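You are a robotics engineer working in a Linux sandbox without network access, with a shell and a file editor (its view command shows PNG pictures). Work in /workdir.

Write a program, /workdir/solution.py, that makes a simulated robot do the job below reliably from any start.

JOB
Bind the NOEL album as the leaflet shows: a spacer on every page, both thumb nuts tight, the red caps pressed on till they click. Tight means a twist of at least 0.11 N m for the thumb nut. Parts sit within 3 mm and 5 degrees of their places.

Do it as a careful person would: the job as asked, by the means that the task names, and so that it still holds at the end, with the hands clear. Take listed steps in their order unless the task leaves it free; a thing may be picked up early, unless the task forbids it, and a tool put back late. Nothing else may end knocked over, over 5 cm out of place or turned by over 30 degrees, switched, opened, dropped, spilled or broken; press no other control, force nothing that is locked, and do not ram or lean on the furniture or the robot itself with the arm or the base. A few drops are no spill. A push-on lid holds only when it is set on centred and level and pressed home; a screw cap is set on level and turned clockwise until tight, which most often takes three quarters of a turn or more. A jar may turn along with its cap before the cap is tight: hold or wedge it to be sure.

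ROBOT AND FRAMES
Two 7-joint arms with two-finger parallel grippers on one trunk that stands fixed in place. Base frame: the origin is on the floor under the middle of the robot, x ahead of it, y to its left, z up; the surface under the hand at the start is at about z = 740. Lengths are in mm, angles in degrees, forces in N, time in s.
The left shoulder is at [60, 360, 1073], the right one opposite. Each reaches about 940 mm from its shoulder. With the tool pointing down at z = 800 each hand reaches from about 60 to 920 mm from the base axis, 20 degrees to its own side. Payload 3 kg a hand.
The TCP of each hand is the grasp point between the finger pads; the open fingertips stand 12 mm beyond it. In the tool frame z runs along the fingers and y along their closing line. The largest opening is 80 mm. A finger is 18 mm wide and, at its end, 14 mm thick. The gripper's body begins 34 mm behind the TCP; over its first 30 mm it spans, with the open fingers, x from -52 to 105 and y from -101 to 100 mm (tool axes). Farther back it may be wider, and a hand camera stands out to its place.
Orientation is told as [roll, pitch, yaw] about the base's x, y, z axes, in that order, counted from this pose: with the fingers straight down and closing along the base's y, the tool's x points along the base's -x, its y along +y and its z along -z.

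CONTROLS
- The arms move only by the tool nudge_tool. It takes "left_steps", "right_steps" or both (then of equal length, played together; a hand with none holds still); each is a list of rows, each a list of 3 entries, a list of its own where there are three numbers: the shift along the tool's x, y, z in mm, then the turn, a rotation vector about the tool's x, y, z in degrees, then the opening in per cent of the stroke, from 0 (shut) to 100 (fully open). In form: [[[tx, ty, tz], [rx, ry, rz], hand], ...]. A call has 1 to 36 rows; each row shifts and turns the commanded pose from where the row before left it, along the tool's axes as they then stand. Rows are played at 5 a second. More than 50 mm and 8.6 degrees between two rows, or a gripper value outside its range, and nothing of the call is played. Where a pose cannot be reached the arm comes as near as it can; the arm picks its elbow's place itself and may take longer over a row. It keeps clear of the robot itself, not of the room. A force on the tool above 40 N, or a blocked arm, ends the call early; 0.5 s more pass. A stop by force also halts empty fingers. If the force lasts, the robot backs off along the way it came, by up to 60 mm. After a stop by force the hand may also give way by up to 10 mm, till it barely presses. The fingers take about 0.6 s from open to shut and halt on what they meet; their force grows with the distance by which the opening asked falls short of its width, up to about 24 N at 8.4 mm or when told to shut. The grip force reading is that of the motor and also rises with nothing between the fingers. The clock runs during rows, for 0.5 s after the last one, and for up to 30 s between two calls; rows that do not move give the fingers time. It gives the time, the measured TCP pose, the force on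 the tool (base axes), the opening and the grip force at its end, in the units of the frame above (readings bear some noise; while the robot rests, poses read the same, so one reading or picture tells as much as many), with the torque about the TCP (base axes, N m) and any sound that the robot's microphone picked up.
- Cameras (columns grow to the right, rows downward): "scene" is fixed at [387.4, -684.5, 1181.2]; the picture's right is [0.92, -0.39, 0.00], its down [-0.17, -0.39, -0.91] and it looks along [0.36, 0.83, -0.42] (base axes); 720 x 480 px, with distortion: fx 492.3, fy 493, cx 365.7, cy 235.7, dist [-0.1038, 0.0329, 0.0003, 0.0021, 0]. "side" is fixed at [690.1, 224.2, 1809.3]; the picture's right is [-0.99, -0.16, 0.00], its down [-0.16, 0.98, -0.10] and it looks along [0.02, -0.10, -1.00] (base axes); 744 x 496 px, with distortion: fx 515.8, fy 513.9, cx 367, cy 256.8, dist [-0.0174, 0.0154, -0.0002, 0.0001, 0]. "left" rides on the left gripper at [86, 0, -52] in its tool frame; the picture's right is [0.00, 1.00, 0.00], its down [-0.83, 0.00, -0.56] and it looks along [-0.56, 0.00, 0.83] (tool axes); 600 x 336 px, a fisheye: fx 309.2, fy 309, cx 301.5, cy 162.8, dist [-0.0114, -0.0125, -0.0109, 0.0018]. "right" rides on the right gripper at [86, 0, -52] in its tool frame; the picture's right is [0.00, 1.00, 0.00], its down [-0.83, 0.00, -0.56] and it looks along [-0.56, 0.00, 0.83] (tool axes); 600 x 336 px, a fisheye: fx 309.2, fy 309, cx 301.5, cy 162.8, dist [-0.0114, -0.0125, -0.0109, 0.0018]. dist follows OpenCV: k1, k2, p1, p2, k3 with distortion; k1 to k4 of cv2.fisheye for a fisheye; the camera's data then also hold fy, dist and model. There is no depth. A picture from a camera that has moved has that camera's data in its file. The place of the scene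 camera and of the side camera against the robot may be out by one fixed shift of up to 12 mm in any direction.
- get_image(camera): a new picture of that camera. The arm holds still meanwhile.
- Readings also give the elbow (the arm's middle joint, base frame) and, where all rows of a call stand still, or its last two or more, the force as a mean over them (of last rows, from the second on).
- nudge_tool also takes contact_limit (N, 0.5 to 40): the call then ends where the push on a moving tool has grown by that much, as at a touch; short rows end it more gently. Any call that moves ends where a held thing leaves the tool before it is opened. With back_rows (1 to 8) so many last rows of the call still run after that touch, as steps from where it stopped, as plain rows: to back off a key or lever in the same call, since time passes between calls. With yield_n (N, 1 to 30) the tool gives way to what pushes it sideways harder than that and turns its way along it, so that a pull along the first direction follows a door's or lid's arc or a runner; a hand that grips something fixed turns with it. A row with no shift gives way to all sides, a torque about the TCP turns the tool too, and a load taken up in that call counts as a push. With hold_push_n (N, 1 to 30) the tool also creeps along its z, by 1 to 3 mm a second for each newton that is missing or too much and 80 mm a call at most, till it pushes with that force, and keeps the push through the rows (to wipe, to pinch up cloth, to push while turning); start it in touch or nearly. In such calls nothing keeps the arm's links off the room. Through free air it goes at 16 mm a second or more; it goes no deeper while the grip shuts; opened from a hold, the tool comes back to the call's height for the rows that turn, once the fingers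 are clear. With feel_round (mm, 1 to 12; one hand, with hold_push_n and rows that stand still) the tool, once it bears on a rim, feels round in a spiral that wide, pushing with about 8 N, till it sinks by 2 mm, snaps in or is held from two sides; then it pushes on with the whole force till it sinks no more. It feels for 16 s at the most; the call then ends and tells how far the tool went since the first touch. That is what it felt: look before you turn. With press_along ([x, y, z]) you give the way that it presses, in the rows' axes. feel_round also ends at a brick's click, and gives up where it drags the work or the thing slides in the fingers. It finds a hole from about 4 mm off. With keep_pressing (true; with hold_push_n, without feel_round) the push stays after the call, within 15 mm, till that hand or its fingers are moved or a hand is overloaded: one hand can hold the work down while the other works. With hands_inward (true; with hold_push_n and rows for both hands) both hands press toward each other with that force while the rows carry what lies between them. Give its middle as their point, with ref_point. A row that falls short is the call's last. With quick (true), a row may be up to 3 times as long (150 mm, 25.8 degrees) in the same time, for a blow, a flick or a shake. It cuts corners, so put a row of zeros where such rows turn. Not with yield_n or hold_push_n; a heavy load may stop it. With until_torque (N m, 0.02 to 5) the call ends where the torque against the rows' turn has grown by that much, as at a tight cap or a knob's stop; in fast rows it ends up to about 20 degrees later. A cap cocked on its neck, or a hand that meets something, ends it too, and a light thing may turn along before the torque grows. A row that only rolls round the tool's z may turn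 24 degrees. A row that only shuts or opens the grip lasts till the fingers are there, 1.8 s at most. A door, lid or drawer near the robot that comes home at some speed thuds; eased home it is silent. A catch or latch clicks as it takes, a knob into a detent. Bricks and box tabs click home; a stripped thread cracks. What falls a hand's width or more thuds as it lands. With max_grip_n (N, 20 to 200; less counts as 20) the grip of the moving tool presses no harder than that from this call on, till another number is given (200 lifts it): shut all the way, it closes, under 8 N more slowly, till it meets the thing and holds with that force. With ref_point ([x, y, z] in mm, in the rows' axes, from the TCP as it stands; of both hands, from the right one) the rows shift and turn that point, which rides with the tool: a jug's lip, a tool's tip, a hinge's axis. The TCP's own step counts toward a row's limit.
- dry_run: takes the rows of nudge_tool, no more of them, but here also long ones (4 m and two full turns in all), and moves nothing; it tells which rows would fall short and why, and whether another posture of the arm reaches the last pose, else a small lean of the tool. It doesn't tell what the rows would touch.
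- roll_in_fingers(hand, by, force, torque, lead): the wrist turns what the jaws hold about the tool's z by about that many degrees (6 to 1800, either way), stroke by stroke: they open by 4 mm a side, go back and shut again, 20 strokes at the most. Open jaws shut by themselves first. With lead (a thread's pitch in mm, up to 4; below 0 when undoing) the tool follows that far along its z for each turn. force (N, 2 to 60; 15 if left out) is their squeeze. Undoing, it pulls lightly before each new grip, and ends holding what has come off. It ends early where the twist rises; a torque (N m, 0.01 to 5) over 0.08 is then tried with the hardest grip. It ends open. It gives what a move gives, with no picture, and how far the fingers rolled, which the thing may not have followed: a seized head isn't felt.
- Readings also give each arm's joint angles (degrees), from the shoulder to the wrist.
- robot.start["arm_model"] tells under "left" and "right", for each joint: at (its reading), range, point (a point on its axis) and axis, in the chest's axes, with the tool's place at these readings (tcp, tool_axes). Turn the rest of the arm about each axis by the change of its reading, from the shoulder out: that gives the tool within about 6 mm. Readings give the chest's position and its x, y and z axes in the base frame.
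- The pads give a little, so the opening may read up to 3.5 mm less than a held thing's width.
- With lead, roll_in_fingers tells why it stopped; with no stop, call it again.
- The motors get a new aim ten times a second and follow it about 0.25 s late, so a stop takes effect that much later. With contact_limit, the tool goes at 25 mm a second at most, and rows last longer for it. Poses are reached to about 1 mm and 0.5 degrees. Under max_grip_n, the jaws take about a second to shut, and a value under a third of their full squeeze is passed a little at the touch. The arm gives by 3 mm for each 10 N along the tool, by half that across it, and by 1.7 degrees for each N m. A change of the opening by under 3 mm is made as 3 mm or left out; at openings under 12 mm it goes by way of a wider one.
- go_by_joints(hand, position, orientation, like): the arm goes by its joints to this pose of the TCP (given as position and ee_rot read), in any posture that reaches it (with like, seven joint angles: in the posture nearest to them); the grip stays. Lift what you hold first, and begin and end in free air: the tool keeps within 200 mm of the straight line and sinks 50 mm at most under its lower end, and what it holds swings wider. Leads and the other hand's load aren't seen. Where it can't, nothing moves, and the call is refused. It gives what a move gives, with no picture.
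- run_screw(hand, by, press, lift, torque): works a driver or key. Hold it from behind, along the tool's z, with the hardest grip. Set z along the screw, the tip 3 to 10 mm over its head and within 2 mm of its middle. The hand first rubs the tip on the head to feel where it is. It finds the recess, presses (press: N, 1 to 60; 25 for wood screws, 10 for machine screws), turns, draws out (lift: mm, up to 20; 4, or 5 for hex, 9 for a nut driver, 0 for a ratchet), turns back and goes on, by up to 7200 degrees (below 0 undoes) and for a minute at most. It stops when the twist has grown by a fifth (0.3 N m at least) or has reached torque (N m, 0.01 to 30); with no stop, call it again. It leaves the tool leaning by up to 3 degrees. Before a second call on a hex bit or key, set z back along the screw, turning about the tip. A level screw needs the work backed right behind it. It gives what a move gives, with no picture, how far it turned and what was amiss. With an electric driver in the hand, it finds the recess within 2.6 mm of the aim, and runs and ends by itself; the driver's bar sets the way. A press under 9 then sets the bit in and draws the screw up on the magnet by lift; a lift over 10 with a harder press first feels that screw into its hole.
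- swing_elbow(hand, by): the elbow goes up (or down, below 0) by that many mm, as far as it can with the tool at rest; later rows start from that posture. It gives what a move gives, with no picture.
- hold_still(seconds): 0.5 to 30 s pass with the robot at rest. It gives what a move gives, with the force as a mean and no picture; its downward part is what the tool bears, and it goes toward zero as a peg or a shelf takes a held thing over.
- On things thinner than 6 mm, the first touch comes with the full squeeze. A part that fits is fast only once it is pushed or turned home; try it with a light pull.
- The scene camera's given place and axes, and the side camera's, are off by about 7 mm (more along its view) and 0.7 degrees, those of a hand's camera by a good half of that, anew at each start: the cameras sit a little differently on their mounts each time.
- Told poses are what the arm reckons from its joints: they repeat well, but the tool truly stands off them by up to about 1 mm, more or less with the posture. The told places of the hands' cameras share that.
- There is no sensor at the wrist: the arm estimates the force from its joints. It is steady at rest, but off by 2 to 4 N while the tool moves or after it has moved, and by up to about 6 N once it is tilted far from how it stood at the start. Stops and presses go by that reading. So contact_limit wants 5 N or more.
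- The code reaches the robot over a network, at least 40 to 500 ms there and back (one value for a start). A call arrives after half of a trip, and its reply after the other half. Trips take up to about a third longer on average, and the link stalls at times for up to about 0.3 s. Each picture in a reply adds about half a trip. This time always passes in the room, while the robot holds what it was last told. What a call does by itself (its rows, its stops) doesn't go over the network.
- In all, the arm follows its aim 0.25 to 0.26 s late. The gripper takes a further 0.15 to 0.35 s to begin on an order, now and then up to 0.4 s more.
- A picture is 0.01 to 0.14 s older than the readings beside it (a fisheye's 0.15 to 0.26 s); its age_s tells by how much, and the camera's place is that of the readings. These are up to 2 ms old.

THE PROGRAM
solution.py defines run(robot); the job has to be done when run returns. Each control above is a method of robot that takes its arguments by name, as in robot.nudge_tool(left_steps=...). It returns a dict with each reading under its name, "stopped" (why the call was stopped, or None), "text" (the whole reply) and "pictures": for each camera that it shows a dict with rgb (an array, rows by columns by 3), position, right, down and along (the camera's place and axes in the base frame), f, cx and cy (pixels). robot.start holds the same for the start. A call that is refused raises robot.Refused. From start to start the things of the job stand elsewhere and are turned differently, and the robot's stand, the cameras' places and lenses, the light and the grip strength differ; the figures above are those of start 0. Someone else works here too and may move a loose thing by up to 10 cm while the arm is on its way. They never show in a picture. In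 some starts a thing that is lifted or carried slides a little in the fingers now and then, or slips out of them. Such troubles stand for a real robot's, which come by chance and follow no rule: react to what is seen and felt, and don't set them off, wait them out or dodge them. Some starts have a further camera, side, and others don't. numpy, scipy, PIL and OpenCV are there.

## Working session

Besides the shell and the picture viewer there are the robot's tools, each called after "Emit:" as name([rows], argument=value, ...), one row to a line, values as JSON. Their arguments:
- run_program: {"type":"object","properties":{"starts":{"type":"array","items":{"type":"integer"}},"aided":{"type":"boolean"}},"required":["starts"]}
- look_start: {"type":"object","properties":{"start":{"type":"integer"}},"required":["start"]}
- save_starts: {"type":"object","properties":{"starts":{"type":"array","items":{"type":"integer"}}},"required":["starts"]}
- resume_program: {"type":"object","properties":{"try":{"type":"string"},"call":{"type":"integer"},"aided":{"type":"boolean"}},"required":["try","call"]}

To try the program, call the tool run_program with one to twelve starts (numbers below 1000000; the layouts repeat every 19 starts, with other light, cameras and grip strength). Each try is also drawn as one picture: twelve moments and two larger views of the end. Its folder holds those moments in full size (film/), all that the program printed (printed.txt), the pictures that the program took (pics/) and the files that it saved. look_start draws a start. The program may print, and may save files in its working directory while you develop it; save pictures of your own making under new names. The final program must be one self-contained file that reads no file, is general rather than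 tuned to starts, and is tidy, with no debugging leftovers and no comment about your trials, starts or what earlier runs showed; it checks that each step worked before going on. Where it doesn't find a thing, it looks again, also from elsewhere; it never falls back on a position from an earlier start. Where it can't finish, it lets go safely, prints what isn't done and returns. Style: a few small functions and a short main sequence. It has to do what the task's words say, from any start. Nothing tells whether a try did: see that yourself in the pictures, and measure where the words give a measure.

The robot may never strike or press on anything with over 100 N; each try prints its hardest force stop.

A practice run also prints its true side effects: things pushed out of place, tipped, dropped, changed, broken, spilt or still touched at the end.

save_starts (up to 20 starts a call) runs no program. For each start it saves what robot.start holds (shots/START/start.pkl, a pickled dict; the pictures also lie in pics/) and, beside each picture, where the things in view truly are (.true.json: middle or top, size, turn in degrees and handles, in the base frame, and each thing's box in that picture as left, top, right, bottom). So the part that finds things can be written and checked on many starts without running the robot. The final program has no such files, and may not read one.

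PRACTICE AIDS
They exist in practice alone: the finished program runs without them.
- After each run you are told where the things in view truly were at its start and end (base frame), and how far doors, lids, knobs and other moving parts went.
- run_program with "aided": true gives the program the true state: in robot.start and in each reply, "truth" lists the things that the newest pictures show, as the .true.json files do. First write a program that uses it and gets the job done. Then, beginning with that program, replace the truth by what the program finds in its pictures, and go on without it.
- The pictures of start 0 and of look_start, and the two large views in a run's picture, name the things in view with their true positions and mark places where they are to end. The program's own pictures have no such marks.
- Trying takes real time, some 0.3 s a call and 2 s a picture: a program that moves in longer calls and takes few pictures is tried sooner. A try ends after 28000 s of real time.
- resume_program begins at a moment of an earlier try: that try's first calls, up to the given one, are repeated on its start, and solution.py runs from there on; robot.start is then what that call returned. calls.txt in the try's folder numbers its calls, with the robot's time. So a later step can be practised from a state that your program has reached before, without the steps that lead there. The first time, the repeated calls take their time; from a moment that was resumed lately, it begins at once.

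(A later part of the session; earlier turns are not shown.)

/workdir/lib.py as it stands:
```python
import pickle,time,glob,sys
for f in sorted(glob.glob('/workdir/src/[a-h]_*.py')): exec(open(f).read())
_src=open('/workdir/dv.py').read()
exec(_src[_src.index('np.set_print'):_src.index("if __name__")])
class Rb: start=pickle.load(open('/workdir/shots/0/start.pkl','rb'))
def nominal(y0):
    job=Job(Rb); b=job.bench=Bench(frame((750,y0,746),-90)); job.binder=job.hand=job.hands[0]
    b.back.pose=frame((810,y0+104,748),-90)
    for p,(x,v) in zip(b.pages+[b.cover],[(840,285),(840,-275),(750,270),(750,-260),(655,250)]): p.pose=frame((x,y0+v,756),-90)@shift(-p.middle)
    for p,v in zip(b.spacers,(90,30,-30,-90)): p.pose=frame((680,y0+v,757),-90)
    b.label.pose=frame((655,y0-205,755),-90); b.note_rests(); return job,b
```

Emit:
run_program(starts=[39,40,43,51,54,57,62,68,70,71], aided=true)

```text
start 39: the program ran to its end; ended at 1414 s after 790 calls; force stops 0; side effects: none; picture: runs/025_start39/film.png
truly, at the start (base frame, mm): album page middle [840.0, 320.0, 756.0], turned -90.0 degrees; spacer strip middle [680.0, 125.0, 755.0], turned -90.0 degrees; album page middle [840.0, -240.0, 756.0], turned -90.0 degrees; spacer strip middle [680.0, 65.0, 755.0], turned -90.0 degrees; album page middle [750.0, 305.0, 756.0], turned -90.0 degrees; spacer strip middle [680.0, 5.0, 755.0], turned -90.0 degrees; album page middle [750.0, -225.0, 756.0], turned -90.0 degrees; spacer strip middle [680.0, -55.0, 755.0], turned -90.0 degrees; plaid front cover middle [655.0, 285.0, 758.0], turned -90.0 degrees; label plate middle [655.0, -170.0, 754.0], turned -90.0 degrees; thumb nut middle [687.0, -347.0, 752.0], turned 52.0 degrees; brad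 cap middle [593.0, -280.0, 744.0], turned 67.0 degrees; thumb nut middle [714.0, -90.0, 752.0], turned -164.0 degrees; brad cap middle [652.0, -369.0, 750.0], turned -147.0 degrees; project board middle [750.0, 35.0, 746.0], turned -90.0 degrees; album back cover middle [810.0, 35.0, 765.0], turned -90.0 degrees
truly, at the end (base frame, mm): album page middle [810.0, 35.0, 752.0], turned -90.0 degrees; spacer strip middle [810.0, 138.0, 753.0], turned -90.0 degrees; album page middle [810.0, 52.0, 759.0], turned -90.0 degrees; spacer strip middle [810.0, 138.0, 760.0], turned -90.0 degrees; album page middle [810.0, 68.0, 765.0], turned -90.0 degrees; spacer strip middle [810.0, 138.0, 766.0], turned -90.0 degrees; album page middle [809.0, 84.0, 771.0], turned -91.0 degrees; spacer strip middle [810.0, 138.0, 773.0], turned -91.0 degrees; plaid front cover middle [808.0, 100.0, 780.0], turned -92.0 degrees; label plate middle [808.0, 85.0, 779.0], turned -92.0 degrees; thumb nut middle [831.0, 138.0, 784.0], turned -112.0 degrees; brad cap middle [809.0, 106.0, 785.0], turned 6.0 degrees; thumb nut middle [789.0, 138.0, 784.0], turned 47.0 degrees; brad cap middle [807.0, 64.0, 785.0], turned 141.0 degrees; tea towel middle [922.0, -545.0, 761.0], its own corners [[1003.0, -654.0, 748.0], [925.0, -631.0, 748.0], [803.0, -463.0, 741.0], [987.0, -578.0, 773.0]], 20% lying open
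[57] Mishap: injected drop
[165] Mishap: injected drop
[186] Mishap: injected drop
[230] Mishap: injected drop
[677] Mishap: the label did not go onto its pins
[790] The album is bound.

start 40: the program ran to its end; ended at 1610 s after 678 calls; force stops 0; side effects: none; picture: runs/025_start40/film.png
truly, at the start (base frame, mm): album page middle [840.0, 420.0, 756.0], turned -90.0 degrees; spacer strip middle [680.0, 225.0, 755.0], turned -90.0 degrees; album page middle [840.0, -140.0, 756.0], turned -90.0 degrees; spacer strip middle [680.0, 165.0, 755.0], turned -90.0 degrees; album page middle [750.0, 405.0, 756.0], turned -90.0 degrees; spacer strip middle [680.0, 105.0, 755.0], turned -90.0 degrees; album page middle [750.0, -125.0, 756.0], turned -90.0 degrees; spacer strip middle [680.0, 45.0, 755.0], turned -90.0 degrees; plaid front cover middle [655.0, 385.0, 758.0], turned -90.0 degrees; label plate middle [655.0, -70.0, 754.0], turned -90.0 degrees; thumb nut middle [588.0, -264.0, 746.0], turned -70.0 degrees; brad cap middle [654.0, -179.0, 750.0], turned -54.0 degrees; thumb nut middle [595.0, -309.0, 746.0], turned -139.0 degrees; brad cap middle [712.0, -252.0, 750.0], turned 81.0 degrees; project board middle [750.0, 135.0, 746.0], turned -90.0 degrees; album back cover middle [810.0, 135.0, 765.0], turned -90.0 degrees
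truly, at the end (base frame, mm): album page middle [809.0, 135.0, 752.0], turned -90.0 degrees; spacer strip middle [810.0, 237.0, 753.0], turned -90.0 degrees; album page middle [810.0, 151.0, 759.0], turned -90.0 degrees; spacer strip middle [810.0, 237.0, 760.0], turned -90.0 degrees; album page middle [810.0, 167.0, 765.0], turned -90.0 degrees; spacer strip middle [810.0, 237.0, 766.0], turned -90.0 degrees; album page middle [810.0, 183.0, 771.0], turned -90.0 degrees; spacer strip middle [809.0, 237.0, 773.0], turned -90.0 degrees; plaid front cover middle [810.0, 199.0, 780.0], turned -90.0 degrees; label plate middle [655.0, -70.0, 754.0], turned -90.0 degrees; thumb nut middle [588.0, -264.0, 746.0], turned -70.0 degrees; brad cap middle [654.0, -179.0, 750.0], turned -54.0 degrees; thumb nut middle [789.0, 261.0, 753.0], turned -51.0 degrees; brad cap middle [712.0, -252.0, 750.0], turned 81.0 degrees; project board middle [750.0, 135.0, 746.0], turned -90.0 degrees; tea towel middle [921.0, -445.0, 760.0], its own corners [[1002.0, -555.0, 748.0], [925.0, -531.0, 748.0], [804.0, -362.0, 741.0], [987.0, -477.0, 773.0]], 20% lying open
[202] Mishap: injected drop
[271] Mishap: injected drop
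[292] Mishap: injected drop
[346] Mishap: injected drop
[359] Mishap: there is no way to take the thumb nut
[391] Mishap: there is no way to take the thumb nut
[462] Mishap: there is no way to take the thumb nut
[492] Mishap: there is no way to take the thumb nut
[522] Mishap: there is no way to take the thumb nut
[571] Mishap: there is no way to take the thumb nut
[615] Mishap: there is no way to take the thumb nut
[649] Mishap: there is no way to take the thumb nut
[675] Mishap: there is no way to take the thumb nut
[678] Not done: thumb nut, thumb nut, label, cap, cap

start 43: the program ran to its end; ended at 887 s after 359 calls; force stops 0; side effects: none; picture: runs/025_start43/film.png
truly, at the start (base frame, mm): album page middle [840.0, 270.0, 756.0], turned -90.0 degrees; spacer strip middle [680.0, 75.0, 755.0], turned -90.0 degrees; album page middle [840.0, -290.0, 756.0], turned -90.0 degrees; spacer strip middle [680.0, 15.0, 755.0], turned -90.0 degrees; album page middle [750.0, 255.0, 756.0], turned -90.0 degrees; spacer strip middle [680.0, -45.0, 755.0], turned -90.0 degrees; album page middle [750.0, -275.0, 756.0], turned -90.0 degrees; spacer strip middle [680.0, -105.0, 755.0], turned -90.0 degrees; plaid front cover middle [655.0, 235.0, 758.0], turned -90.0 degrees; label plate middle [655.0, -220.0, 754.0], turned -90.0 degrees; thumb nut middle [575.0, -321.0, 746.0], turned -147.0 degrees; brad cap middle [737.0, -408.0, 750.0], turned 127.0 degrees; thumb nut middle [698.0, -383.0, 752.0], turned 36.0 degrees; brad cap middle [695.0, -202.0, 750.0], turned 145.0 degrees; project board middle [750.0, -15.0, 746.0], turned -90.0 degrees; album back cover middle [810.0, -15.0, 765.0], turned -90.0 degrees
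truly, at the end (base frame, mm): album page middle [812.0, -15.0, 752.0], turned -91.0 degrees; spacer strip middle [813.0, 87.0, 753.0], turned -91.0 degrees; album page middle [812.0, 1.0, 759.0], turned -91.0 degrees; spacer strip middle [813.0, 87.0, 760.0], turned -90.0 degrees; album page middle [813.0, 17.0, 765.0], turned -90.0 degrees; spacer strip middle [814.0, 87.0, 766.0], turned -90.0 degrees; album page middle [771.0, 17.0, 763.0], turned -87.0 degrees; spacer strip middle [682.0, -105.0, 755.0], turned -90.0 degrees; plaid front cover middle [658.0, 235.0, 758.0], turned -90.0 degrees; label plate middle [656.0, -220.0, 754.0], turned -90.0 degrees; thumb nut middle [575.0, -321.0, 746.0], turned -147.0 degrees; brad cap middle [737.0, -408.0, 750.0], turned 127.0 degrees; thumb nut middle [699.0, -383.0, 752.0], turned 36.0 degrees; brad cap middle [631.0, 152.0, 750.0], turned 145.0 degrees; tea towel middle [922.0, -595.0, 761.0], its own corners [[1003.0, -704.0, 748.0], [925.0, -681.0, 748.0], [803.0, -513.0, 741.0], [987.0, -628.0, 773.0]], 20% lying open
[205] Mishap: stopped in row 8 (left hand): the held thing left the tool; the commanded pose is now the measured one
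[229] Mishap: there is no way to take the page N
[244] Mishap: there is no way to take the page N
[260] Mishap: there is no way to take the page N
[276] Mishap: there is no way to take the page N
[292] Mishap: there is no way to take the page N
[308] Mishap: there is no way to take the page N
[324] Mishap: there is no way to take the page N
[340] Mishap: there is no way to take the page N
[356] Mishap: there is no way to take the page N
[359] Not done: page N, spacer, front cover, thumb nut, thumb nut, label, cap, cap

start 51: the program ran to its end; ended at 2609 s after 977 calls; force stops 0; side effects: none; picture: runs/025_start51/film.png
truly, at the start (base frame, mm): album page middle [840.0, 320.0, 756.0], turned -90.0 degrees; spacer strip middle [680.0, 125.0, 755.0], turned -90.0 degrees; album page middle [840.0, -240.0, 756.0], turned -90.0 degrees; spacer strip middle [680.0, 65.0, 755.0], turned -90.0 degrees; album page middle [750.0, 305.0, 756.0], turned -90.0 degrees; spacer strip middle [680.0, 5.0, 755.0], turned -90.0 degrees; album page middle [750.0, -225.0, 756.0], turned -90.0 degrees; spacer strip middle [680.0, -55.0, 755.0], turned -90.0 degrees; plaid front cover middle [655.0, 285.0, 758.0], turned -90.0 degrees; label plate middle [655.0, -170.0, 754.0], turned -90.0 degrees; thumb nut middle [610.0, -355.0, 752.0], turned 38.0 degrees; brad cap middle [676.0, -226.0, 750.0], turned -37.0 degrees; thumb nut middle [653.0, -381.0, 752.0], turned 40.0 degrees; brad cap middle [602.0, -293.0, 750.0], turned 101.0 degrees; project board middle [750.0, 35.0, 746.0], turned -90.0 degrees; album back cover middle [810.0, 35.0, 765.0], turned -90.0 degrees
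truly, at the end (base frame, mm): album page middle [810.0, 39.0, 752.0], turned -89.0 degrees; spacer strip middle [809.0, 141.0, 753.0], turned -89.0 degrees; album page middle [810.0, 55.0, 759.0], turned -89.0 degrees; spacer strip middle [809.0, 141.0, 760.0], turned -89.0 degrees; album page middle [810.0, 71.0, 765.0], turned -89.0 degrees; spacer strip middle [810.0, 141.0, 766.0], turned -89.0 degrees; album page middle [810.0, 87.0, 772.0], turned -89.0 degrees; spacer strip middle [809.0, 141.0, 773.0], turned -89.0 degrees; plaid front cover middle [812.0, 104.0, 780.0], turned -87.0 degrees; label plate middle [803.0, 38.0, 777.0], turned -85.0 degrees; thumb nut middle [788.0, 141.0, 784.0], turned -168.0 degrees; brad cap middle [676.0, -224.0, 750.0], turned -37.0 degrees; thumb nut middle [830.0, 142.0, 784.0], turned 125.0 degrees; brad cap middle [602.0, -291.0, 750.0], turned 101.0 degrees; tea towel middle [922.0, -545.0, 761.0], its own corners [[1003.0, -654.0, 748.0], [925.0, -631.0, 748.0], [803.0, -463.0, 741.0], [987.0, -578.0, 773.0]], 20% lying open
[201] Mishap: injected drop
[284] Mishap: injected drop
[442] Mishap: injected drop
[591] Mishap: injected drop
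[638] Mishap: the label was not found
[680] Mishap: the label was not found
[722] Mishap: the label was not found
[764] Mishap: the label was not found
[806] Mishap: the label was not found
[848] Mishap: the label was not found
[890] Mishap: the label was not found
[932] Mishap: the label was not found
[974] Mishap: the label was not found
[977] Not done: label, cap, cap

start 54: the program ran to its end; ended at 1580 s after 811 calls; force stops 0; side effects: none; picture: runs/025_start54/film.png
truly, at the start (base frame, mm): album page middle [840.0, 320.0, 756.0], turned -90.0 degrees; spacer strip middle [680.0, 125.0, 755.0], turned -90.0 degrees; album page middle [840.0, -240.0, 756.0], turned -90.0 degrees; spacer strip middle [680.0, 65.0, 755.0], turned -90.0 degrees; album page middle [750.0, 305.0, 756.0], turned -90.0 degrees; spacer strip middle [680.0, 5.0, 755.0], turned -90.0 degrees; album page middle [750.0, -225.0, 756.0], turned -90.0 degrees; spacer strip middle [680.0, -55.0, 755.0], turned -90.0 degrees; plaid front cover middle [655.0, 285.0, 758.0], turned -90.0 degrees; label plate middle [655.0, -170.0, 754.0], turned -90.0 degrees; thumb nut middle [602.0, -378.0, 752.0], turned -31.0 degrees; brad cap middle [696.0, -152.0, 750.0], turned 20.0 degrees; thumb nut middle [730.0, -129.0, 752.0], turned -91.0 degrees; brad cap middle [740.0, -90.0, 750.0], turned -137.0 degrees; project board middle [750.0, 35.0, 746.0], turned -90.0 degrees; album back cover middle [810.0, 35.0, 765.0], turned -90.0 degrees
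truly, at the end (base frame, mm): album page middle [809.0, 39.0, 752.0], turned -90.0 degrees; spacer strip middle [809.0, 141.0, 753.0], turned -90.0 degrees; album page middle [808.0, 55.0, 759.0], turned -91.0 degrees; spacer strip middle [808.0, 141.0, 760.0], turned -91.0 degrees; album page middle [808.0, 71.0, 765.0], turned -91.0 degrees; spacer strip middle [809.0, 141.0, 766.0], turned -91.0 degrees; album page middle [809.0, 87.0, 771.0], turned -91.0 degrees; spacer strip middle [808.0, 141.0, 773.0], turned -89.0 degrees; plaid front cover middle [809.0, 103.0, 780.0], turned -89.0 degrees; label plate middle [810.0, 88.0, 779.0], turned -89.0 degrees; thumb nut middle [830.0, 141.0, 784.0], turned 138.0 degrees; brad cap middle [809.0, 67.0, 785.0], turned 31.0 degrees; thumb nut middle [788.0, 141.0, 784.0], turned 11.0 degrees; brad cap middle [809.0, 109.0, 785.0], turned 166.0 degrees; tea towel middle [922.0, -545.0, 761.0], its own corners [[1003.0, -654.0, 748.0], [925.0, -631.0, 748.0], [803.0, -463.0, 741.0], [987.0, -578.0, 773.0]], 20% lying open
[210] Mishap: injected drop
[272] Mishap: injected drop
[440] Mishap: injected drop
[471] Mishap: injected drop
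[811] The album is bound.

start 57: the program ran to its end; ended at 1298 s after 577 calls; force stops 0; side effects: none; picture: runs/025_start57/film.png
truly, at the start (base frame, mm): album page middle [840.0, 420.0, 756.0], turned -90.0 degrees; spacer strip middle [680.0, 225.0, 755.0], turned -90.0 degrees; album page middle [840.0, -140.0, 756.0], turned -90.0 degrees; spacer strip middle [680.0, 165.0, 755.0], turned -90.0 degrees; album page middle [750.0, 405.0, 756.0], turned -90.0 degrees; spacer strip middle [680.0, 105.0, 755.0], turned -90.0 degrees; album page middle [750.0, -125.0, 756.0], turned -90.0 degrees; spacer strip middle [680.0, 45.0, 755.0], turned -90.0 degrees; plaid front cover middle [655.0, 385.0, 758.0], turned -90.0 degrees; label plate middle [655.0, -70.0, 754.0], turned -90.0 degrees; thumb nut middle [692.0, -297.0, 748.0], turned 28.0 degrees; brad cap middle [575.0, -187.0, 744.0], turned 163.0 degrees; thumb nut middle [579.0, -289.0, 746.0], turned -10.0 degrees; brad cap middle [724.0, -5.0, 750.0], turned -113.0 degrees; project board middle [750.0, 135.0, 746.0], turned -90.0 degrees
truly, at the end (base frame, mm): album page middle [810.0, 138.0, 752.0], turned -90.0 degrees; spacer strip middle [810.0, 240.0, 753.0], turned -90.0 degrees; album page middle [810.0, 154.0, 759.0], turned -90.0 degrees; spacer strip middle [810.0, 240.0, 760.0], turned -90.0 degrees; album page middle [810.0, 170.0, 765.0], turned -90.0 degrees; spacer strip middle [810.0, 240.0, 766.0], turned -90.0 degrees; album page middle [810.0, 185.0, 771.0], turned -91.0 degrees; spacer strip middle [810.0, 240.0, 773.0], turned -90.0 degrees; plaid front cover middle [809.0, 201.0, 780.0], turned -91.0 degrees; label plate middle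 [656.0, -70.0, 754.0], turned -90.0 degrees; thumb nut middle [789.0, 239.0, 784.0], turned 153.0 degrees; brad cap middle [575.0, -187.0, 744.0], turned 163.0 degrees; thumb nut middle [832.0, 285.0, 752.0], turned 178.0 degrees; brad cap middle [725.0, -5.0, 750.0], turned -113.0 degrees; project board middle [751.0, 134.0, 746.0], turned -90.0 degrees; tea towel middle [922.0, -445.0, 761.0], its own corners [[1003.0, -554.0, 748.0], [925.0, -531.0, 748.0], [803.0, -363.0, 741.0], [987.0, -478.0, 773.0]], 20% lying open
[106] Mishap: injected drop
[418] Mishap: injected drop
[451] Mishap: injected drop
[462] Mishap: there is no way to take the thumb nut
[478] Mishap: there is no way to take the thumb nut
[494] Mishap: there is no way to take the thumb nut
[510] Mishap: there is no way to take the thumb nut
[526] Mishap: there is no way to take the thumb nut
[542] Mishap: there is no way to take the thumb nut
[558] Mishap: there is no way to take the thumb nut
[574] Mishap: there is no way to take the thumb nut
[577] Not done: thumb nut, label, cap, cap

start 62: the program ran to its end; ended at 2223 s after 1435 calls; force stops 0; side effects: none; picture: runs/025_start62/film.png
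truly, at the start (base frame, mm): album page middle [840.0, 270.0, 756.0], turned -90.0 degrees; spacer strip middle [680.0, 75.0, 755.0], turned -90.0 degrees; album page middle [840.0, -290.0, 756.0], turned -90.0 degrees; spacer strip middle [680.0, 15.0, 755.0], turned -90.0 degrees; album page middle [750.0, 255.0, 756.0], turned -90.0 degrees; spacer strip middle [680.0, -45.0, 755.0], turned -90.0 degrees; album page middle [750.0, -275.0, 756.0], turned -90.0 degrees; spacer strip middle [680.0, -105.0, 755.0], turned -90.0 degrees; plaid front cover middle [655.0, 235.0, 758.0], turned -90.0 degrees; label plate middle [655.0, -220.0, 754.0], turned -90.0 degrees; thumb nut middle [575.0, -321.0, 746.0], turned -147.0 degrees; brad cap middle [737.0, -408.0, 750.0], turned 127.0 degrees; thumb nut middle [698.0, -383.0, 752.0], turned 36.0 degrees; brad cap middle [695.0, -202.0, 750.0], turned 145.0 degrees; project board middle [750.0, -15.0, 746.0], turned -90.0 degrees; album back cover middle [810.0, -15.0, 765.0], turned -90.0 degrees
truly, at the end (base frame, mm): album page middle [812.0, -12.0, 752.0], turned -90.0 degrees; spacer strip middle [812.0, 90.0, 753.0], turned -90.0 degrees; album page middle [813.0, 4.0, 759.0], turned -90.0 degrees; spacer strip middle [812.0, 90.0, 760.0], turned -90.0 degrees; album page middle [812.0, 20.0, 765.0], turned -90.0 degrees; spacer strip middle [812.0, 90.0, 766.0], turned -90.0 degrees; album page middle [813.0, 35.0, 771.0], turned -90.0 degrees; spacer strip middle [812.0, 89.0, 773.0], turned -90.0 degrees; plaid front cover middle [812.0, 51.0, 780.0], turned -90.0 degrees; label plate middle [656.0, -220.0, 754.0], turned -90.0 degrees; thumb nut middle [632.0, 120.0, 752.0], turned -68.0 degrees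; brad cap middle [738.0, -408.0, 750.0], turned 127.0 degrees; thumb nut middle [791.0, 90.0, 784.0], turned -57.0 degrees; brad cap middle [696.0, -202.0, 750.0], turned 144.0 degrees; tea towel middle [922.0, -595.0, 761.0], its own corners [[1003.0, -704.0, 748.0], [925.0, -681.0, 748.0], [803.0, -513.0, 741.0], [987.0, -628.0, 773.0]], 20% lying open
[108] Mishap: stopped in row 4 (left hand): the held thing left the tool; the commanded pose is now the measured one
[278] Mishap: injected drop
[446] Mishap: injected drop
[491] Mishap: injected drop
[536] Mishap: injected drop
[672] Mishap: the thumb nut could not be fetched
[803] Mishap: the thumb nut could not be fetched
[927] Mishap: the thumb nut could not be fetched
[1054] Mishap: the thumb nut could not be fetched
[1181] Mishap: the thumb nut could not be fetched
[1308] Mishap: the thumb nut could not be fetched
[1432] Mishap: the thumb nut could not be fetched
[1435] Not done: thumb nut, label, cap, cap

start 68: the program ran to its end; ended at 2628 s after 1046 calls; force stops 0; side effects: none; picture: runs/025_start68/film.png
truly, at the start (base frame, mm): album page middle [840.0, 320.0, 756.0], turned -90.0 degrees; spacer strip middle [680.0, 125.0, 755.0], turned -90.0 degrees; album page middle [840.0, -240.0, 756.0], turned -90.0 degrees; spacer strip middle [680.0, 65.0, 755.0], turned -90.0 degrees; album page middle [750.0, 305.0, 756.0], turned -90.0 degrees; spacer strip middle [680.0, 5.0, 755.0], turned -90.0 degrees; album page middle [750.0, -225.0, 756.0], turned -90.0 degrees; spacer strip middle [680.0, -55.0, 755.0], turned -90.0 degrees; plaid front cover middle [655.0, 285.0, 758.0], turned -90.0 degrees; label plate middle [655.0, -170.0, 754.0], turned -90.0 degrees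; thumb nut middle [578.0, -309.0, 746.0], turned 75.0 degrees; brad cap middle [744.0, -108.0, 750.0], turned 112.0 degrees; thumb nut middle [586.0, -380.0, 748.0], turned -75.0 degrees; brad cap middle [782.0, -333.0, 750.0], turned 77.0 degrees; project board middle [750.0, 35.0, 746.0], turned -90.0 degrees; album back cover middle [810.0, 35.0, 765.0], turned -90.0 degrees
truly, at the end (base frame, mm): album page middle [803.0, 39.0, 752.0], turned -89.0 degrees; spacer strip middle [802.0, 141.0, 753.0], turned -89.0 degrees; album page middle [806.0, 55.0, 759.0], turned -87.0 degrees; spacer strip middle [801.0, 141.0, 760.0], turned -88.0 degrees; album page middle [805.0, 71.0, 765.0], turned -88.0 degrees; spacer strip middle [802.0, 141.0, 766.0], turned -88.0 degrees; album page middle [804.0, 87.0, 771.0], turned -88.0 degrees; spacer strip middle [802.0, 140.0, 773.0], turned -90.0 degrees; plaid front cover middle [802.0, 102.0, 780.0], turned -89.0 degrees; label plate middle [804.0, 55.0, 782.0], turned -92.0 degrees; thumb nut middle [781.0, 141.0, 784.0], turned -180.0 degrees; brad cap middle [738.0, -106.0, 750.0], turned 113.0 degrees; thumb nut middle [823.0, 141.0, 784.0], turned 110.0 degrees; brad cap middle [778.0, -331.0, 750.0], turned 77.0 degrees; tea towel middle [922.0, -545.0, 761.0], its own corners [[1002.0, -654.0, 748.0], [925.0, -631.0, 748.0], [803.0, -464.0, 741.0], [987.0, -578.0, 773.0]], 20% lying open
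[130] Mishap: injected drop
[246] Mishap: injected drop
[256] Mishap: there is no way to take the spacer
[282] Mishap: there is no way to take the spacer
[660] Mishap: injected drop
[707] Mishap: the label was not found
[749] Mishap: the label was not found
[791] Mishap: the label was not found
[833] Mishap: the label was not found
[875] Mishap: the label was not found
[917] Mishap: the label was not found
[959] Mishap: the label was not found
[1001] Mishap: the label was not found
[1043] Mishap: the label was not found
[1046] Not done: label, cap, cap

start 70: the program ran to its end; ended at 1130 s after 543 calls; force stops 4, the hardest at 56 N; side effects: alb cover is still touched; alb nut1 is still touched; picture: runs/025_start70/film.png
truly, at the start (base frame, mm): album page middle [840.0, 320.0, 756.0], turned -90.0 degrees; spacer strip middle [680.0, 125.0, 755.0], turned -90.0 degrees; album page middle [840.0, -240.0, 756.0], turned -90.0 degrees; spacer strip middle [680.0, 65.0, 755.0], turned -90.0 degrees; album page middle [750.0, 305.0, 756.0], turned -90.0 degrees; spacer strip middle [680.0, 5.0, 755.0], turned -90.0 degrees; album page middle [750.0, -225.0, 756.0], turned -90.0 degrees; spacer strip middle [680.0, -55.0, 755.0], turned -90.0 degrees; plaid front cover middle [655.0, 285.0, 758.0], turned -90.0 degrees; label plate middle [655.0, -170.0, 754.0], turned -90.0 degrees; thumb nut middle [610.0, -355.0, 752.0], turned 38.0 degrees; brad cap middle [676.0, -226.0, 750.0], turned -37.0 degrees; thumb nut middle [653.0, -381.0, 752.0], turned 40.0 degrees; brad cap middle [602.0, -293.0, 750.0], turned 101.0 degrees; project board middle [750.0, 35.0, 746.0], turned -90.0 degrees; album back cover middle [810.0, 35.0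, 765.0], turned -90.0 degrees
truly, at the end (base frame, mm): album page middle [687.0, -25.0, 762.0], turned 76.0 degrees; spacer strip middle [662.0, -123.0, 754.0], turned 76.0 degrees; album page middle [683.0, -41.0, 767.0], turned 76.0 degrees; spacer strip middle [661.0, -124.0, 760.0], turned 76.0 degrees; album page middle [678.0, -57.0, 772.0], turned 76.0 degrees; spacer strip middle [662.0, -125.0, 767.0], turned 76.0 degrees; album page middle [675.0, -73.0, 777.0], turned 76.0 degrees; spacer strip middle [662.0, -125.0, 773.0], turned 76.0 degrees; plaid front cover middle [672.0, -89.0, 784.0], turned 75.0 degrees; label plate middle [656.0, -169.0, 754.0], turned -90.0 degrees; thumb nut middle [682.0, -131.0, 784.0], turned -70.0 degrees; brad cap middle [629.0, 203.0, 750.0], turned 68.0 degrees; thumb nut middle [641.0, -121.0, 789.0], turned 51.0 degrees; brad cap middle [604.0, -292.0, 750.0], turned 101.0 degrees; album back cover middle [688.0, -24.0, 775.0], turned 76.0 degrees; project board middle [750.0, 37.0, 746.0], turned -90.0 degrees
[137] Mishap: injected drop
[222] Mishap: injected drop
[497] Mishap: injected drop
[523] Mishap: the thumb nut did not go onto its pin
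[525] Mishap: the left hand fell short of its goal
[527] Mishap: stopped in row 2 (left hand): the force on the tool passed its limit at 53 N (the readings are from after the stop); the commanded pose is now the measured one
[529] Mishap: the left hand fell short of its goal
[531] Mishap: stopped in row 2 (left hand): the force on the tool passed its limit at 50 N (the readings are from after the stop); the commanded pose is now the measured one
[535] Mishap: injected drop
[537] Mishap: stopped in row 3 (left hand): the force on the tool passed its limit at 56 N (the readings are from after the stop); the commanded pose is now the measured one
[539] Mishap: the left hand fell short of its goal
[541] Mishap: stopped in row 2 (left hand): the force on the tool passed its limit at 51 N (the readings are from after the stop); the commanded pose is now the measured one
[543] Not done: thumb nut, label, cap, cap

start 71: the program ran to its end; ended at 1466 s after 708 calls; force stops 0; side effects: none; picture: runs/025_start71/film.png
truly, at the start (base frame, mm): album page middle [840.0, 370.0, 756.0], turned -90.0 degrees; spacer strip middle [680.0, 175.0, 755.0], turned -90.0 degrees; album page middle [840.0, -190.0, 756.0], turned -90.0 degrees; spacer strip middle [680.0, 115.0, 755.0], turned -90.0 degrees; album page middle [750.0, 355.0, 756.0], turned -90.0 degrees; spacer strip middle [680.0, 55.0, 755.0], turned -90.0 degrees; album page middle [750.0, -175.0, 756.0], turned -90.0 degrees; spacer strip middle [680.0, -5.0, 755.0], turned -90.0 degrees; plaid front cover middle [655.0, 335.0, 758.0], turned -90.0 degrees; label plate middle [655.0, -120.0, 754.0], turned -90.0 degrees; thumb nut middle [784.0, -320.0, 752.0], turned 72.0 degrees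; brad cap middle [580.0, -280.0, 744.0], turned -135.0 degrees; thumb nut middle [775.0, -67.0, 752.0], turned 103.0 degrees; brad cap middle [733.0, -285.0, 750.0], turned -155.0 degrees; project board middle [750.0, 85.0, 746.0], turned -90.0 degrees
truly, at the end (base frame, mm): album page middle [809.0, 88.0, 752.0], turned -90.0 degrees; spacer strip middle [809.0, 190.0, 753.0], turned -90.0 degrees; album page middle [807.0, 104.0, 759.0], turned -90.0 degrees; spacer strip middle [808.0, 190.0, 760.0], turned -90.0 degrees; album page middle [808.0, 120.0, 765.0], turned -90.0 degrees; spacer strip middle [808.0, 190.0, 766.0], turned -91.0 degrees; album page middle [807.0, 135.0, 771.0], turned -91.0 degrees; spacer strip middle [809.0, 189.0, 773.0], turned -92.0 degrees; plaid front cover middle [807.0, 151.0, 780.0], turned -92.0 degrees; label plate middle [806.0, 136.0, 779.0], turned -91.0 degrees; thumb nut middle [830.0, 189.0, 784.0], turned -179.0 degrees; brad cap middle [807.0, 157.0, 785.0], turned -163.0 degrees; thumb nut middle [788.0, 189.0, 784.0], turned -137.0 degrees; brad cap middle [806.0, 115.0, 786.0], turned 121.0 degrees; tea towel middle [922.0, -495.0, 761.0], its own corners [[1003.0, -604.0, 748.0], [925.0, -581.0, 748.0], [803.0, -413.0, 741.0], [987.0, -528.0, 773.0]], 20% lying open; project board middle [749.0, 85.0, 746.0], turned -90.0 degrees
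[125] Mishap: injected drop
[151] Mishap: injected drop
[251] Mishap: injected drop
[459] Mishap: injected drop
[708] The album is bound.
```

```bash
cd /workdir; grep -n "" runs/025_start70/log.txt | sed -n '/\[49[0-9]\]/,$p' | cut -c1-190 | head -60
```

```text
252:[493]   #131 measure_held [-0.38  0.09 -0.    0.   -0.    0.  ] 0.88
253:[494] put right 
254:[497]   INJECTED DROP thumb nut row 8 of 16 [634.03 -71.54 766.97  -0.1   -0.01   0.35]
255:[497] Mishap: injected drop
256:[497] recover right 
257:[501]   #132 follow_board [ 2.33  0.22 -0.41  0.02  0.01 -0.2 ] 0.93
258:[501]   follow_board [750.43  34.22 746.     0.     0.   -90.04]
259:[507]   #135 knob thumb nut [ 638.06 -119.22  746.19    0.     -0.     -0.  ] was [ 637.22 -119.09  746.  ]
260:[507]   located thumb nut [ 638.06 -119.22  746.19    0.     -0.     -0.  ] near [634.68 -71.63 780.77]
261:[507] screw thumb nut right t=1055.7 real=1907
262:[510]   #136 knob thumb nut [ 637.42 -116.97  746.07    0.      0.     -0.  ] was [ 638.06 -119.22  746.19]
263:[510] pick thumb nut left 
264:[514]   #137 measure_held [ 0.61  0.29  0.   -0.    0.   -0.  ] 0.79
265:[518]   #138 measure_held [-0.08  0.16  0.   -0.    0.    0.  ] 0.73
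266:[518]   #138 trace [-0.36 -0.56  0.    0.7 ] 0.7
267:[520]   #139 measure_held [ 0.   -0.22 -0.   -0.    0.   -0.  ] 0.77
268:[521]   stop stopped in row 8 (left hand): the force on the tool changed by as much as was asked; the commanded pose now li
269:[521]   set_on [0.24 0.59 5.86]
270:[523]   screw 135.0 stall None F [ 4.1 -2.5  1.7]
271:[523] Mishap: the thumb nut did not go onto its pin
272:[523] recover left 
273:[524] put left 
274:[525] Mishap: the left hand fell short of its goal
275:[525] recover left 
276:[526] put left 
277:[527]   stop stopped in row 2 (left hand): the force on the tool passed its limit at 53 N (the readings are from after the 
278:[527] Mishap: stopped in row 2 (left hand): the force on the tool passed its limit at 53 N (the readings are from after the stop); the commanded pose is now the measured one
279:[527] recover left 
280:[528] put left 
281:[529] Mishap: the left hand fell short of its goal
282:[529] recover left 
283:[530] put left 
284:[531]   stop stopped in row 2 (left hand): the force on the tool passed its limit at 50 N (the readings are from after the 
285:[531] Mishap: stopped in row 2 (left hand): the force on the tool passed its limit at 50 N (the readings are from after the stop); the commanded pose is now the measured one
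286:[531] recover left 
287:[532] put left 
288:[535]   INJECTED DROP thumb nut row 4 of 5 [ 640.12 -120.89  778.34    0.23   -1.59    0.01]
289:[535] Mishap: injected drop
290:[535] recover left 
291:[536] put left 
292:[537]   stop stopped in row 3 (left hand): the force on the tool passed its limit at 56 N (the readings are from after the 
293:[537] Mishap: stopped in row 3 (left hand): the force on the tool passed its limit at 56 N (the readings are from after the stop); the commanded pose is now the measured one
294:[537] recover left 
295:[538] put left 
296:[539] Mishap: the left hand fell short of its goal
297:[539] recover left 
298:[540] put left 
299:[541]   stop stopped in row 2 (left hand): the force on the tool passed its limit at 51 N (the readings are from after the 
300:[541] Mishap: stopped in row 2 (left hand): the force on the tool passed its limit at 51 N (the readings are from after the stop); the commanded pose is now the measured one
301:[542] put left 
302:[543] Not done: thumb nut, label, cap, cap
303:[543] END 1129.4 2175
```

```bash
cd /workdir && cat t1.py; cat t27.py | head -60; cat t25.py | head -40
```

```text
exec(open('lib.py').read())
def rec(run,n): return pickle.load(open(glob.glob(f'runs/{run}/{n:03d}_*.pkl')[0],'rb'))
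def vw(r): return View(r['lens'],r['camera'],r['tool'],r['width'])
nut,_,cap,_=Bench(np.eye(4)).knobs; back,pages,spacers,cover,label=make_kit()
def thaw_file(path):
    table,_=pickle.load(open(glob.glob(path)[0],'rb')); objs={i:object.__new__(globals()[c]) for i,(c,_) in table.items()}
    def dec(o):
        if isinstance(o,tuple) and len(o)==2 and isinstance(o[0],str) and o[0]=='@': return objs[o[1]]
        return [dec(x) for x in o] if isinstance(o,list) else o
    for i,(c,d) in table.items(): vars(objs[i]).update({k:dec(v) for k,v in d.items()})
    return objs[0]
def last(run): return thaw_file(sorted(glob.glob(f'runs/{run}/state_*.pkl'),key=lambda f:int(f.split('_')[-1][:-4]))[-1])
exec(open('/workdir/t1.py').read())
import re
for run in sys.argv[1:]:
  for d in sorted(glob.glob(f'runs/{run}*')):
    T=pickle.load(open(d+'/truth.pkl','rb')); files=sorted(glob.glob(d+'/[0-9]*.pkl')); pics=[tr for c,n,tr in T if n=='get_image']
    seen=set()
    for i,f in enumerate(files):
        if 'close_up' in f and 'overview' in files[i-1] and i>12:
            r=pickle.load(open(f,'rb')); o=[pickle.load(open(g,'rb')) for g in files[i-2:i]]
            b=thaw_file(d+'/state_43.pkl' if glob.glob(d+'/state_43.pkl') else sorted(glob.glob(d+'/state_*'))[1]).bench
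            for p,(k,P),(_,Q) in zip(b.flats,r['poses'],o[1]['poses']): p.pose=P; p.new=P is not None and Q is None
            part=[p for p in b.flats if p.new]
            if not part: continue
            part=part[0]; key=(part.name,tuple((part.centre//15)[:2]))
            if key in seen: continue
            seen.add(key)
            above=min(map(vw,o),key=lambda v:norm(v.eye(part.pose@shift(part.middle))))
            P=measure_flat(vw(r),part,part.pose,b,[above])
            if P is None: print(d[-7:],f[-16:-13],part.name,None); continue
            c=carry(P,[part.middle,0,-part.thick/2+1.5*bool(part.photo)]); t=min([t for c_,n,tr in T for t in tr if t['name'].split()[-1] in ('page','strip','cover','plate') and abs(t['centre'][0]-c[0])<9 and abs(t['centre'][1]-c[1])<9],key=lambda t:norm(t['centre']-c),default=None)
            print(d[-7:],f[-16:-13],part.name,t and (c-t['centre']).round(1),round(tilt_of(P)),t and t.get('tilt'),round(yaw_of(P)))
exec(open('/workdir/t1.py').read())
for s,name in((40,'page N'),(51,'page N'),(54,'page E')):
    f=sorted(glob.glob(f'runs/022_start{s}/[0-9]*_close_up.pkl'))[-1]; r=pickle.load(open(f,'rb')); job=last(f'022_start{s}'); b=job.bench
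    part=[p for p in b.flats if p.name==name][0]; part.pose=dict(r['poses'])[name]; t=time.time(); part.pose=measure_flat(vw(r),part,part.pose,b)
    print(s,desc(part.pose),time.time()-t); t=time.time()
    fin=final_grips(job.binder,part,b.back.pose@shift(z=job.level+3))
    p=relay_plan(b,job.nearest(part.centre),job.binder,part,fin); print('  relay',p and (p[0].name,desc(p[1]@DOWN),desc(p[2]),desc(p[3])),time.time()-t); t=time.time()
    p=drag_plan(b,job.nearest(part.centre),part); print('  drag',p and (p[0].name,desc(p[1]@DOWN),p[2]),time.time()-t)
r=rec('022_start54',37); b=thaw_file('runs/022_start54/state_109.pkl').bench; p=b.pages[1]; print(desc(measure_flat(vw(r),p,dict(r['poses'])['page E'],b)))
job=last('022_start54'); b=job.bench; part=b.pages[1]; f=sorted(glob.glob(f'runs/022_start54/[0-9]*_close_up.pkl'))[-1]; r=pickle.load(open(f,'rb')); part.pose=measure_flat(vw(r),part,dict(r['poses'])['page E'],b)
g=b.ground([part]); G=any_grips(part)
for h in job.hands: print(h.name,sorted([round(gap(g,part.pose@x,60),1) for x in G if h.can(part.pose@x)])[-5:])
print([desc(s[0])[:3] for s in itertools.islice(flat_stands(b,part),3)], [desc(s.pose) for s in b.spacers])
```

```bash
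cd /workdir && grep -h -A2 "set_on" runs/025_start*/log.txt runs/021_start*/log.txt | grep -E "set_on|screw " | cut -c1-80 | paste - - | head -40; grep -h "gauge" runs/025_start70/log.txt | head -20
```

```text
[377]   set_on [0.16 0.69 3.78]	[379]   screw 270 stall None F [-0.1  0.3  2.1]
[512]   set_on [ 0.46 -0.34  5.6 ]	[514]   screw 150.0 stall None F [-1.1 -1.1  1. ]
[738]   set_on [-0.35  0.92  0.99]	[777]   set_on [-0.22  0.28  1.2 ]
[309]   set_on [ 0.65 -0.5   4.64]	[311]   screw 270 stall None F [-1.6 -1.   2.6]
[479]   set_on [-0.26 -0.39  5.39]	[481]   screw 180.0 stall None F [-3.3 -2.6  0.8]
[313]   set_on [0.18 0.07 4.54]	[315]   screw 240.0 stall None F [-1.1 -0.7  2.2]
[610]   set_on [ 0.69 -0.56  5.36]	[612]   screw 187.5 stall None F [-0.8 -4.9  1. ]
[751]   set_on [ 0.6  -0.44  4.72]	[796]   set_on [0.66 0.52 0.96]
[286]   set_on [-0.27 -0.5   4.89]	[288]   screw 270 stall None F [-1.1  3.3  2.6]
[305]   set_on [-0.81  0.09  4.86]	[307]   screw 270 stall None F [ 1.2 -0.6  1.5]
[406]   set_on [-0.73 -0.42  5.02]	[408]   screw 270 stall None F [-4.6  1.8  3.1]
[545]   set_on [0.97 0.16 5.7 ]	[547]   screw 270 stall None F [ 0.1 -1.  -0.3]
[375]   set_on [0.1  0.68 5.42]	[377]   screw 270 stall None F [ 0.9  0.3 -0.3]
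[521]   set_on [0.24 0.59 5.86]	[523]   screw 135.0 stall None F [ 4.1 -2.5  1.7]
[334]   set_on [-0.25  0.2   4.81]	[336]   screw 247.5 stall None F [2.8 2.5 2.6]
[492]   set_on [0.31 0.44 5.36]	[494]   screw 270 stall None F [-0.7 -1.7  3. ]
[635]   set_on [-0.09  0.1   4.65]	[692]   set_on [-0.46 -0.05  1.41]
[271]   set_on [-0.3  -0.62  4.69]	[273]   screw 270 stall None F [0.4 3.  4.2]
[394]   set_on [ 0.36 -0.32  4.61]	[396]   screw 180.0 stall None F [-1.  2.  4.]
[547]   set_on [-0.17 -0.39  1.04]	[589]   set_on [-0.5   1.03  4.54]
[275]   set_on [-0.5   0.18  4.41]	[277]   screw 270 stall None F [-0.2  2.4  1.8]
[398]   set_on [0.06 0.19 4.79]	[400]   screw 270 stall None F [0.8 4.  2.5]
[565]   set_on [0.57 1.35 4.16]	[634]   set_on [-0.05 -0.28  1.58]
[270]   set_on [0.01 0.14 4.71]	[272]   screw 270 stall None F [0.3 1.  0.5]
[420]   set_on [-0.28 -0.44  5.55]	[422]   screw 165.0 stall None F [-0.2  1.   2.7]
[603]   set_on [0.35 0.61 1.52]	[641]   set_on [ 0.34 -0.12  1.72]
[285]   set_on [-0.32 -0.1   4.87]	[287]   screw 270 stall None F [ 0.3 -1.5  0. ]
[433]   set_on [-0.14 -0.98  5.52]	[435]   screw 270 stall None F [ 1.1 -0.9 -0.2]
[586]   set_on [-0.07  0.66  1.25]	[625]   set_on [0.29 0.33 3.94]
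[290]   set_on [-0.74 -0.16  4.8 ]	[292]   screw 270 stall None F [-0.8 -0.9  5. ]
[409]   set_on [-0.18  0.49  3.99]	[411]   screw 270 stall None F [-0.9 -0.6  3.5]
[553]   set_on [-0.13 -0.1   4.33]	[595]   set_on [-0.14  0.89  0.85]
[294]   set_on [ 0.62 -0.35  5.85]	[296]   screw 270 stall None F [ 1.9 -0.9  1.8]
[443]   set_on [ 0.17 -0.67  5.91]	[445]   screw 180.0 stall None F [0.2 0.5 2.2]
[618]   set_on [-0.73  0.9   1.55]	[680]   set_on [1.08 1.06 1.16]
[382]   gauge 4.36 off [ 1.59 -1.26]
[391]   gauge 3.81 off [ 1.69 -1.27]
[400]   gauge 3.28 off [ 1.63 -1.22]
[411]   gauge 2.44 off [ 1.47 -0.35]
[423]   gauge 2.07 off [ 1.6  -0.31]
[432]   gauge 1.31 off [ 1.66 -0.1 ]
[440]   gauge 0.83 off [ 1.66 -0.14]
[452]   gauge 0.18 off [ 1.14 -0.13]
[464]   gauge 0.15 off [ 0.78 -0.26]
[476]   gauge 0.13 off [0.8  0.25]
```

View /workdir/runs/025_start70/film.png

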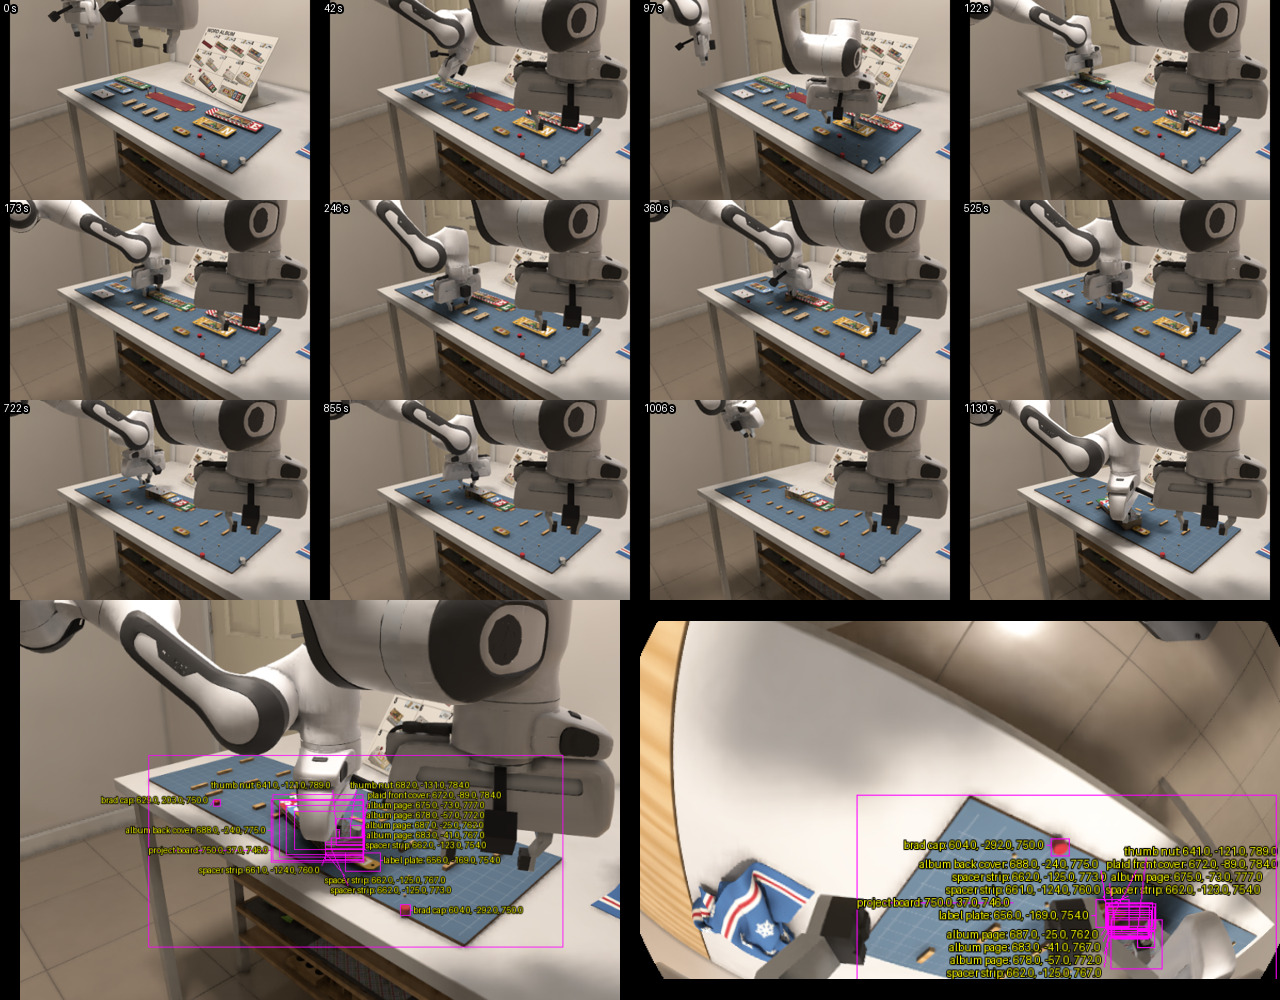

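```bash
cd /workdir && for f in runs/0[12]*/log.txt; do awk -v f=$(echo $f | cut -d/ -f2) '/\] (stack|screw|press|label|pick|put|thread) /{last=$2" "$3" "$4} /Mishap/ && !/injected/ && (/left the tool/ || /slid/ || /not in the fingers/ || /sits badly/){print f, $1, last, substr($0, index($0,"Mishap"), 60)}' $f; done | awk '{k=$1} c[k]++<3' | cut -c1-130
```

```text
015_start0 [73] pick page E Mishap: stopped in row 4 (right hand): the held thing left t
015_start0 [144] thread page O Mishap: stopped in row 5 (left hand): the held thing left th
015_start11 [260] pick thumb nut Mishap: the thumb nut slid in the fingers
015_start7 [91] pick page E Mishap: stopped in row 4 (left hand): the held thing left th
015_start7 [147] thread page O Mishap: stopped in row 5 (left hand): the held thing left th
015_start9 [86] pick page E Mishap: stopped in row 4 (right hand): the held thing left t
016_start11 [162] thread spacer back Mishap: stopped in row 4 (left hand): the held thing left th
016_start16 [1148] pick cap left Mishap: the cap slid in the fingers
016_start16 [1168] pick cap left Mishap: the cap slid in the fingers
019_start16 [252] pick thumb nut Mishap: the thumb nut slid in the fingers
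019_start16 [275] pick thumb nut Mishap: the thumb nut slid in the fingers
019_start16 [292] pick thumb nut Mishap: stopped in row 5 (left hand): the held thing left th
020_start22 [52] thread page L Mishap: stopped in row 4 (left hand): the held thing left th
020_start22 [175] thread spacer back Mishap: stopped in row 7 (left hand): the held thing left th
020_start27 [104] thread page E Mishap: stopped in row 9 (left hand): the held thing left th
020_start27 [440] pick thumb nut Mishap: the thumb nut sits badly in the fingers
020_start27 [459] pick thumb nut Mishap: the thumb nut sits badly in the fingers
021_start22 [253] pick thumb nut Mishap: the thumb nut slid in the fingers
021_start22 [599] put right  Mishap: stopped in row 3 (right hand): the held thing left t
021_start31 [72] thread spacer back Mishap: stopped in row 4 (left hand): the held thing left th
021_start31 [655] pick cap left Mishap: the cap slid in the fingers
022_start38 [160] pick spacer left Mishap: stopped in row 4 (left hand): the held thing left th
022_start51 [163] thread spacer back Mishap: stopped in row 7 (left hand): the held thing left th
025_start43 [205] thread page N Mishap: stopped in row 8 (left hand): the held thing left th
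025_start62 [108] thread page E Mishap: stopped in row 4 (left hand): the held thing left th
```

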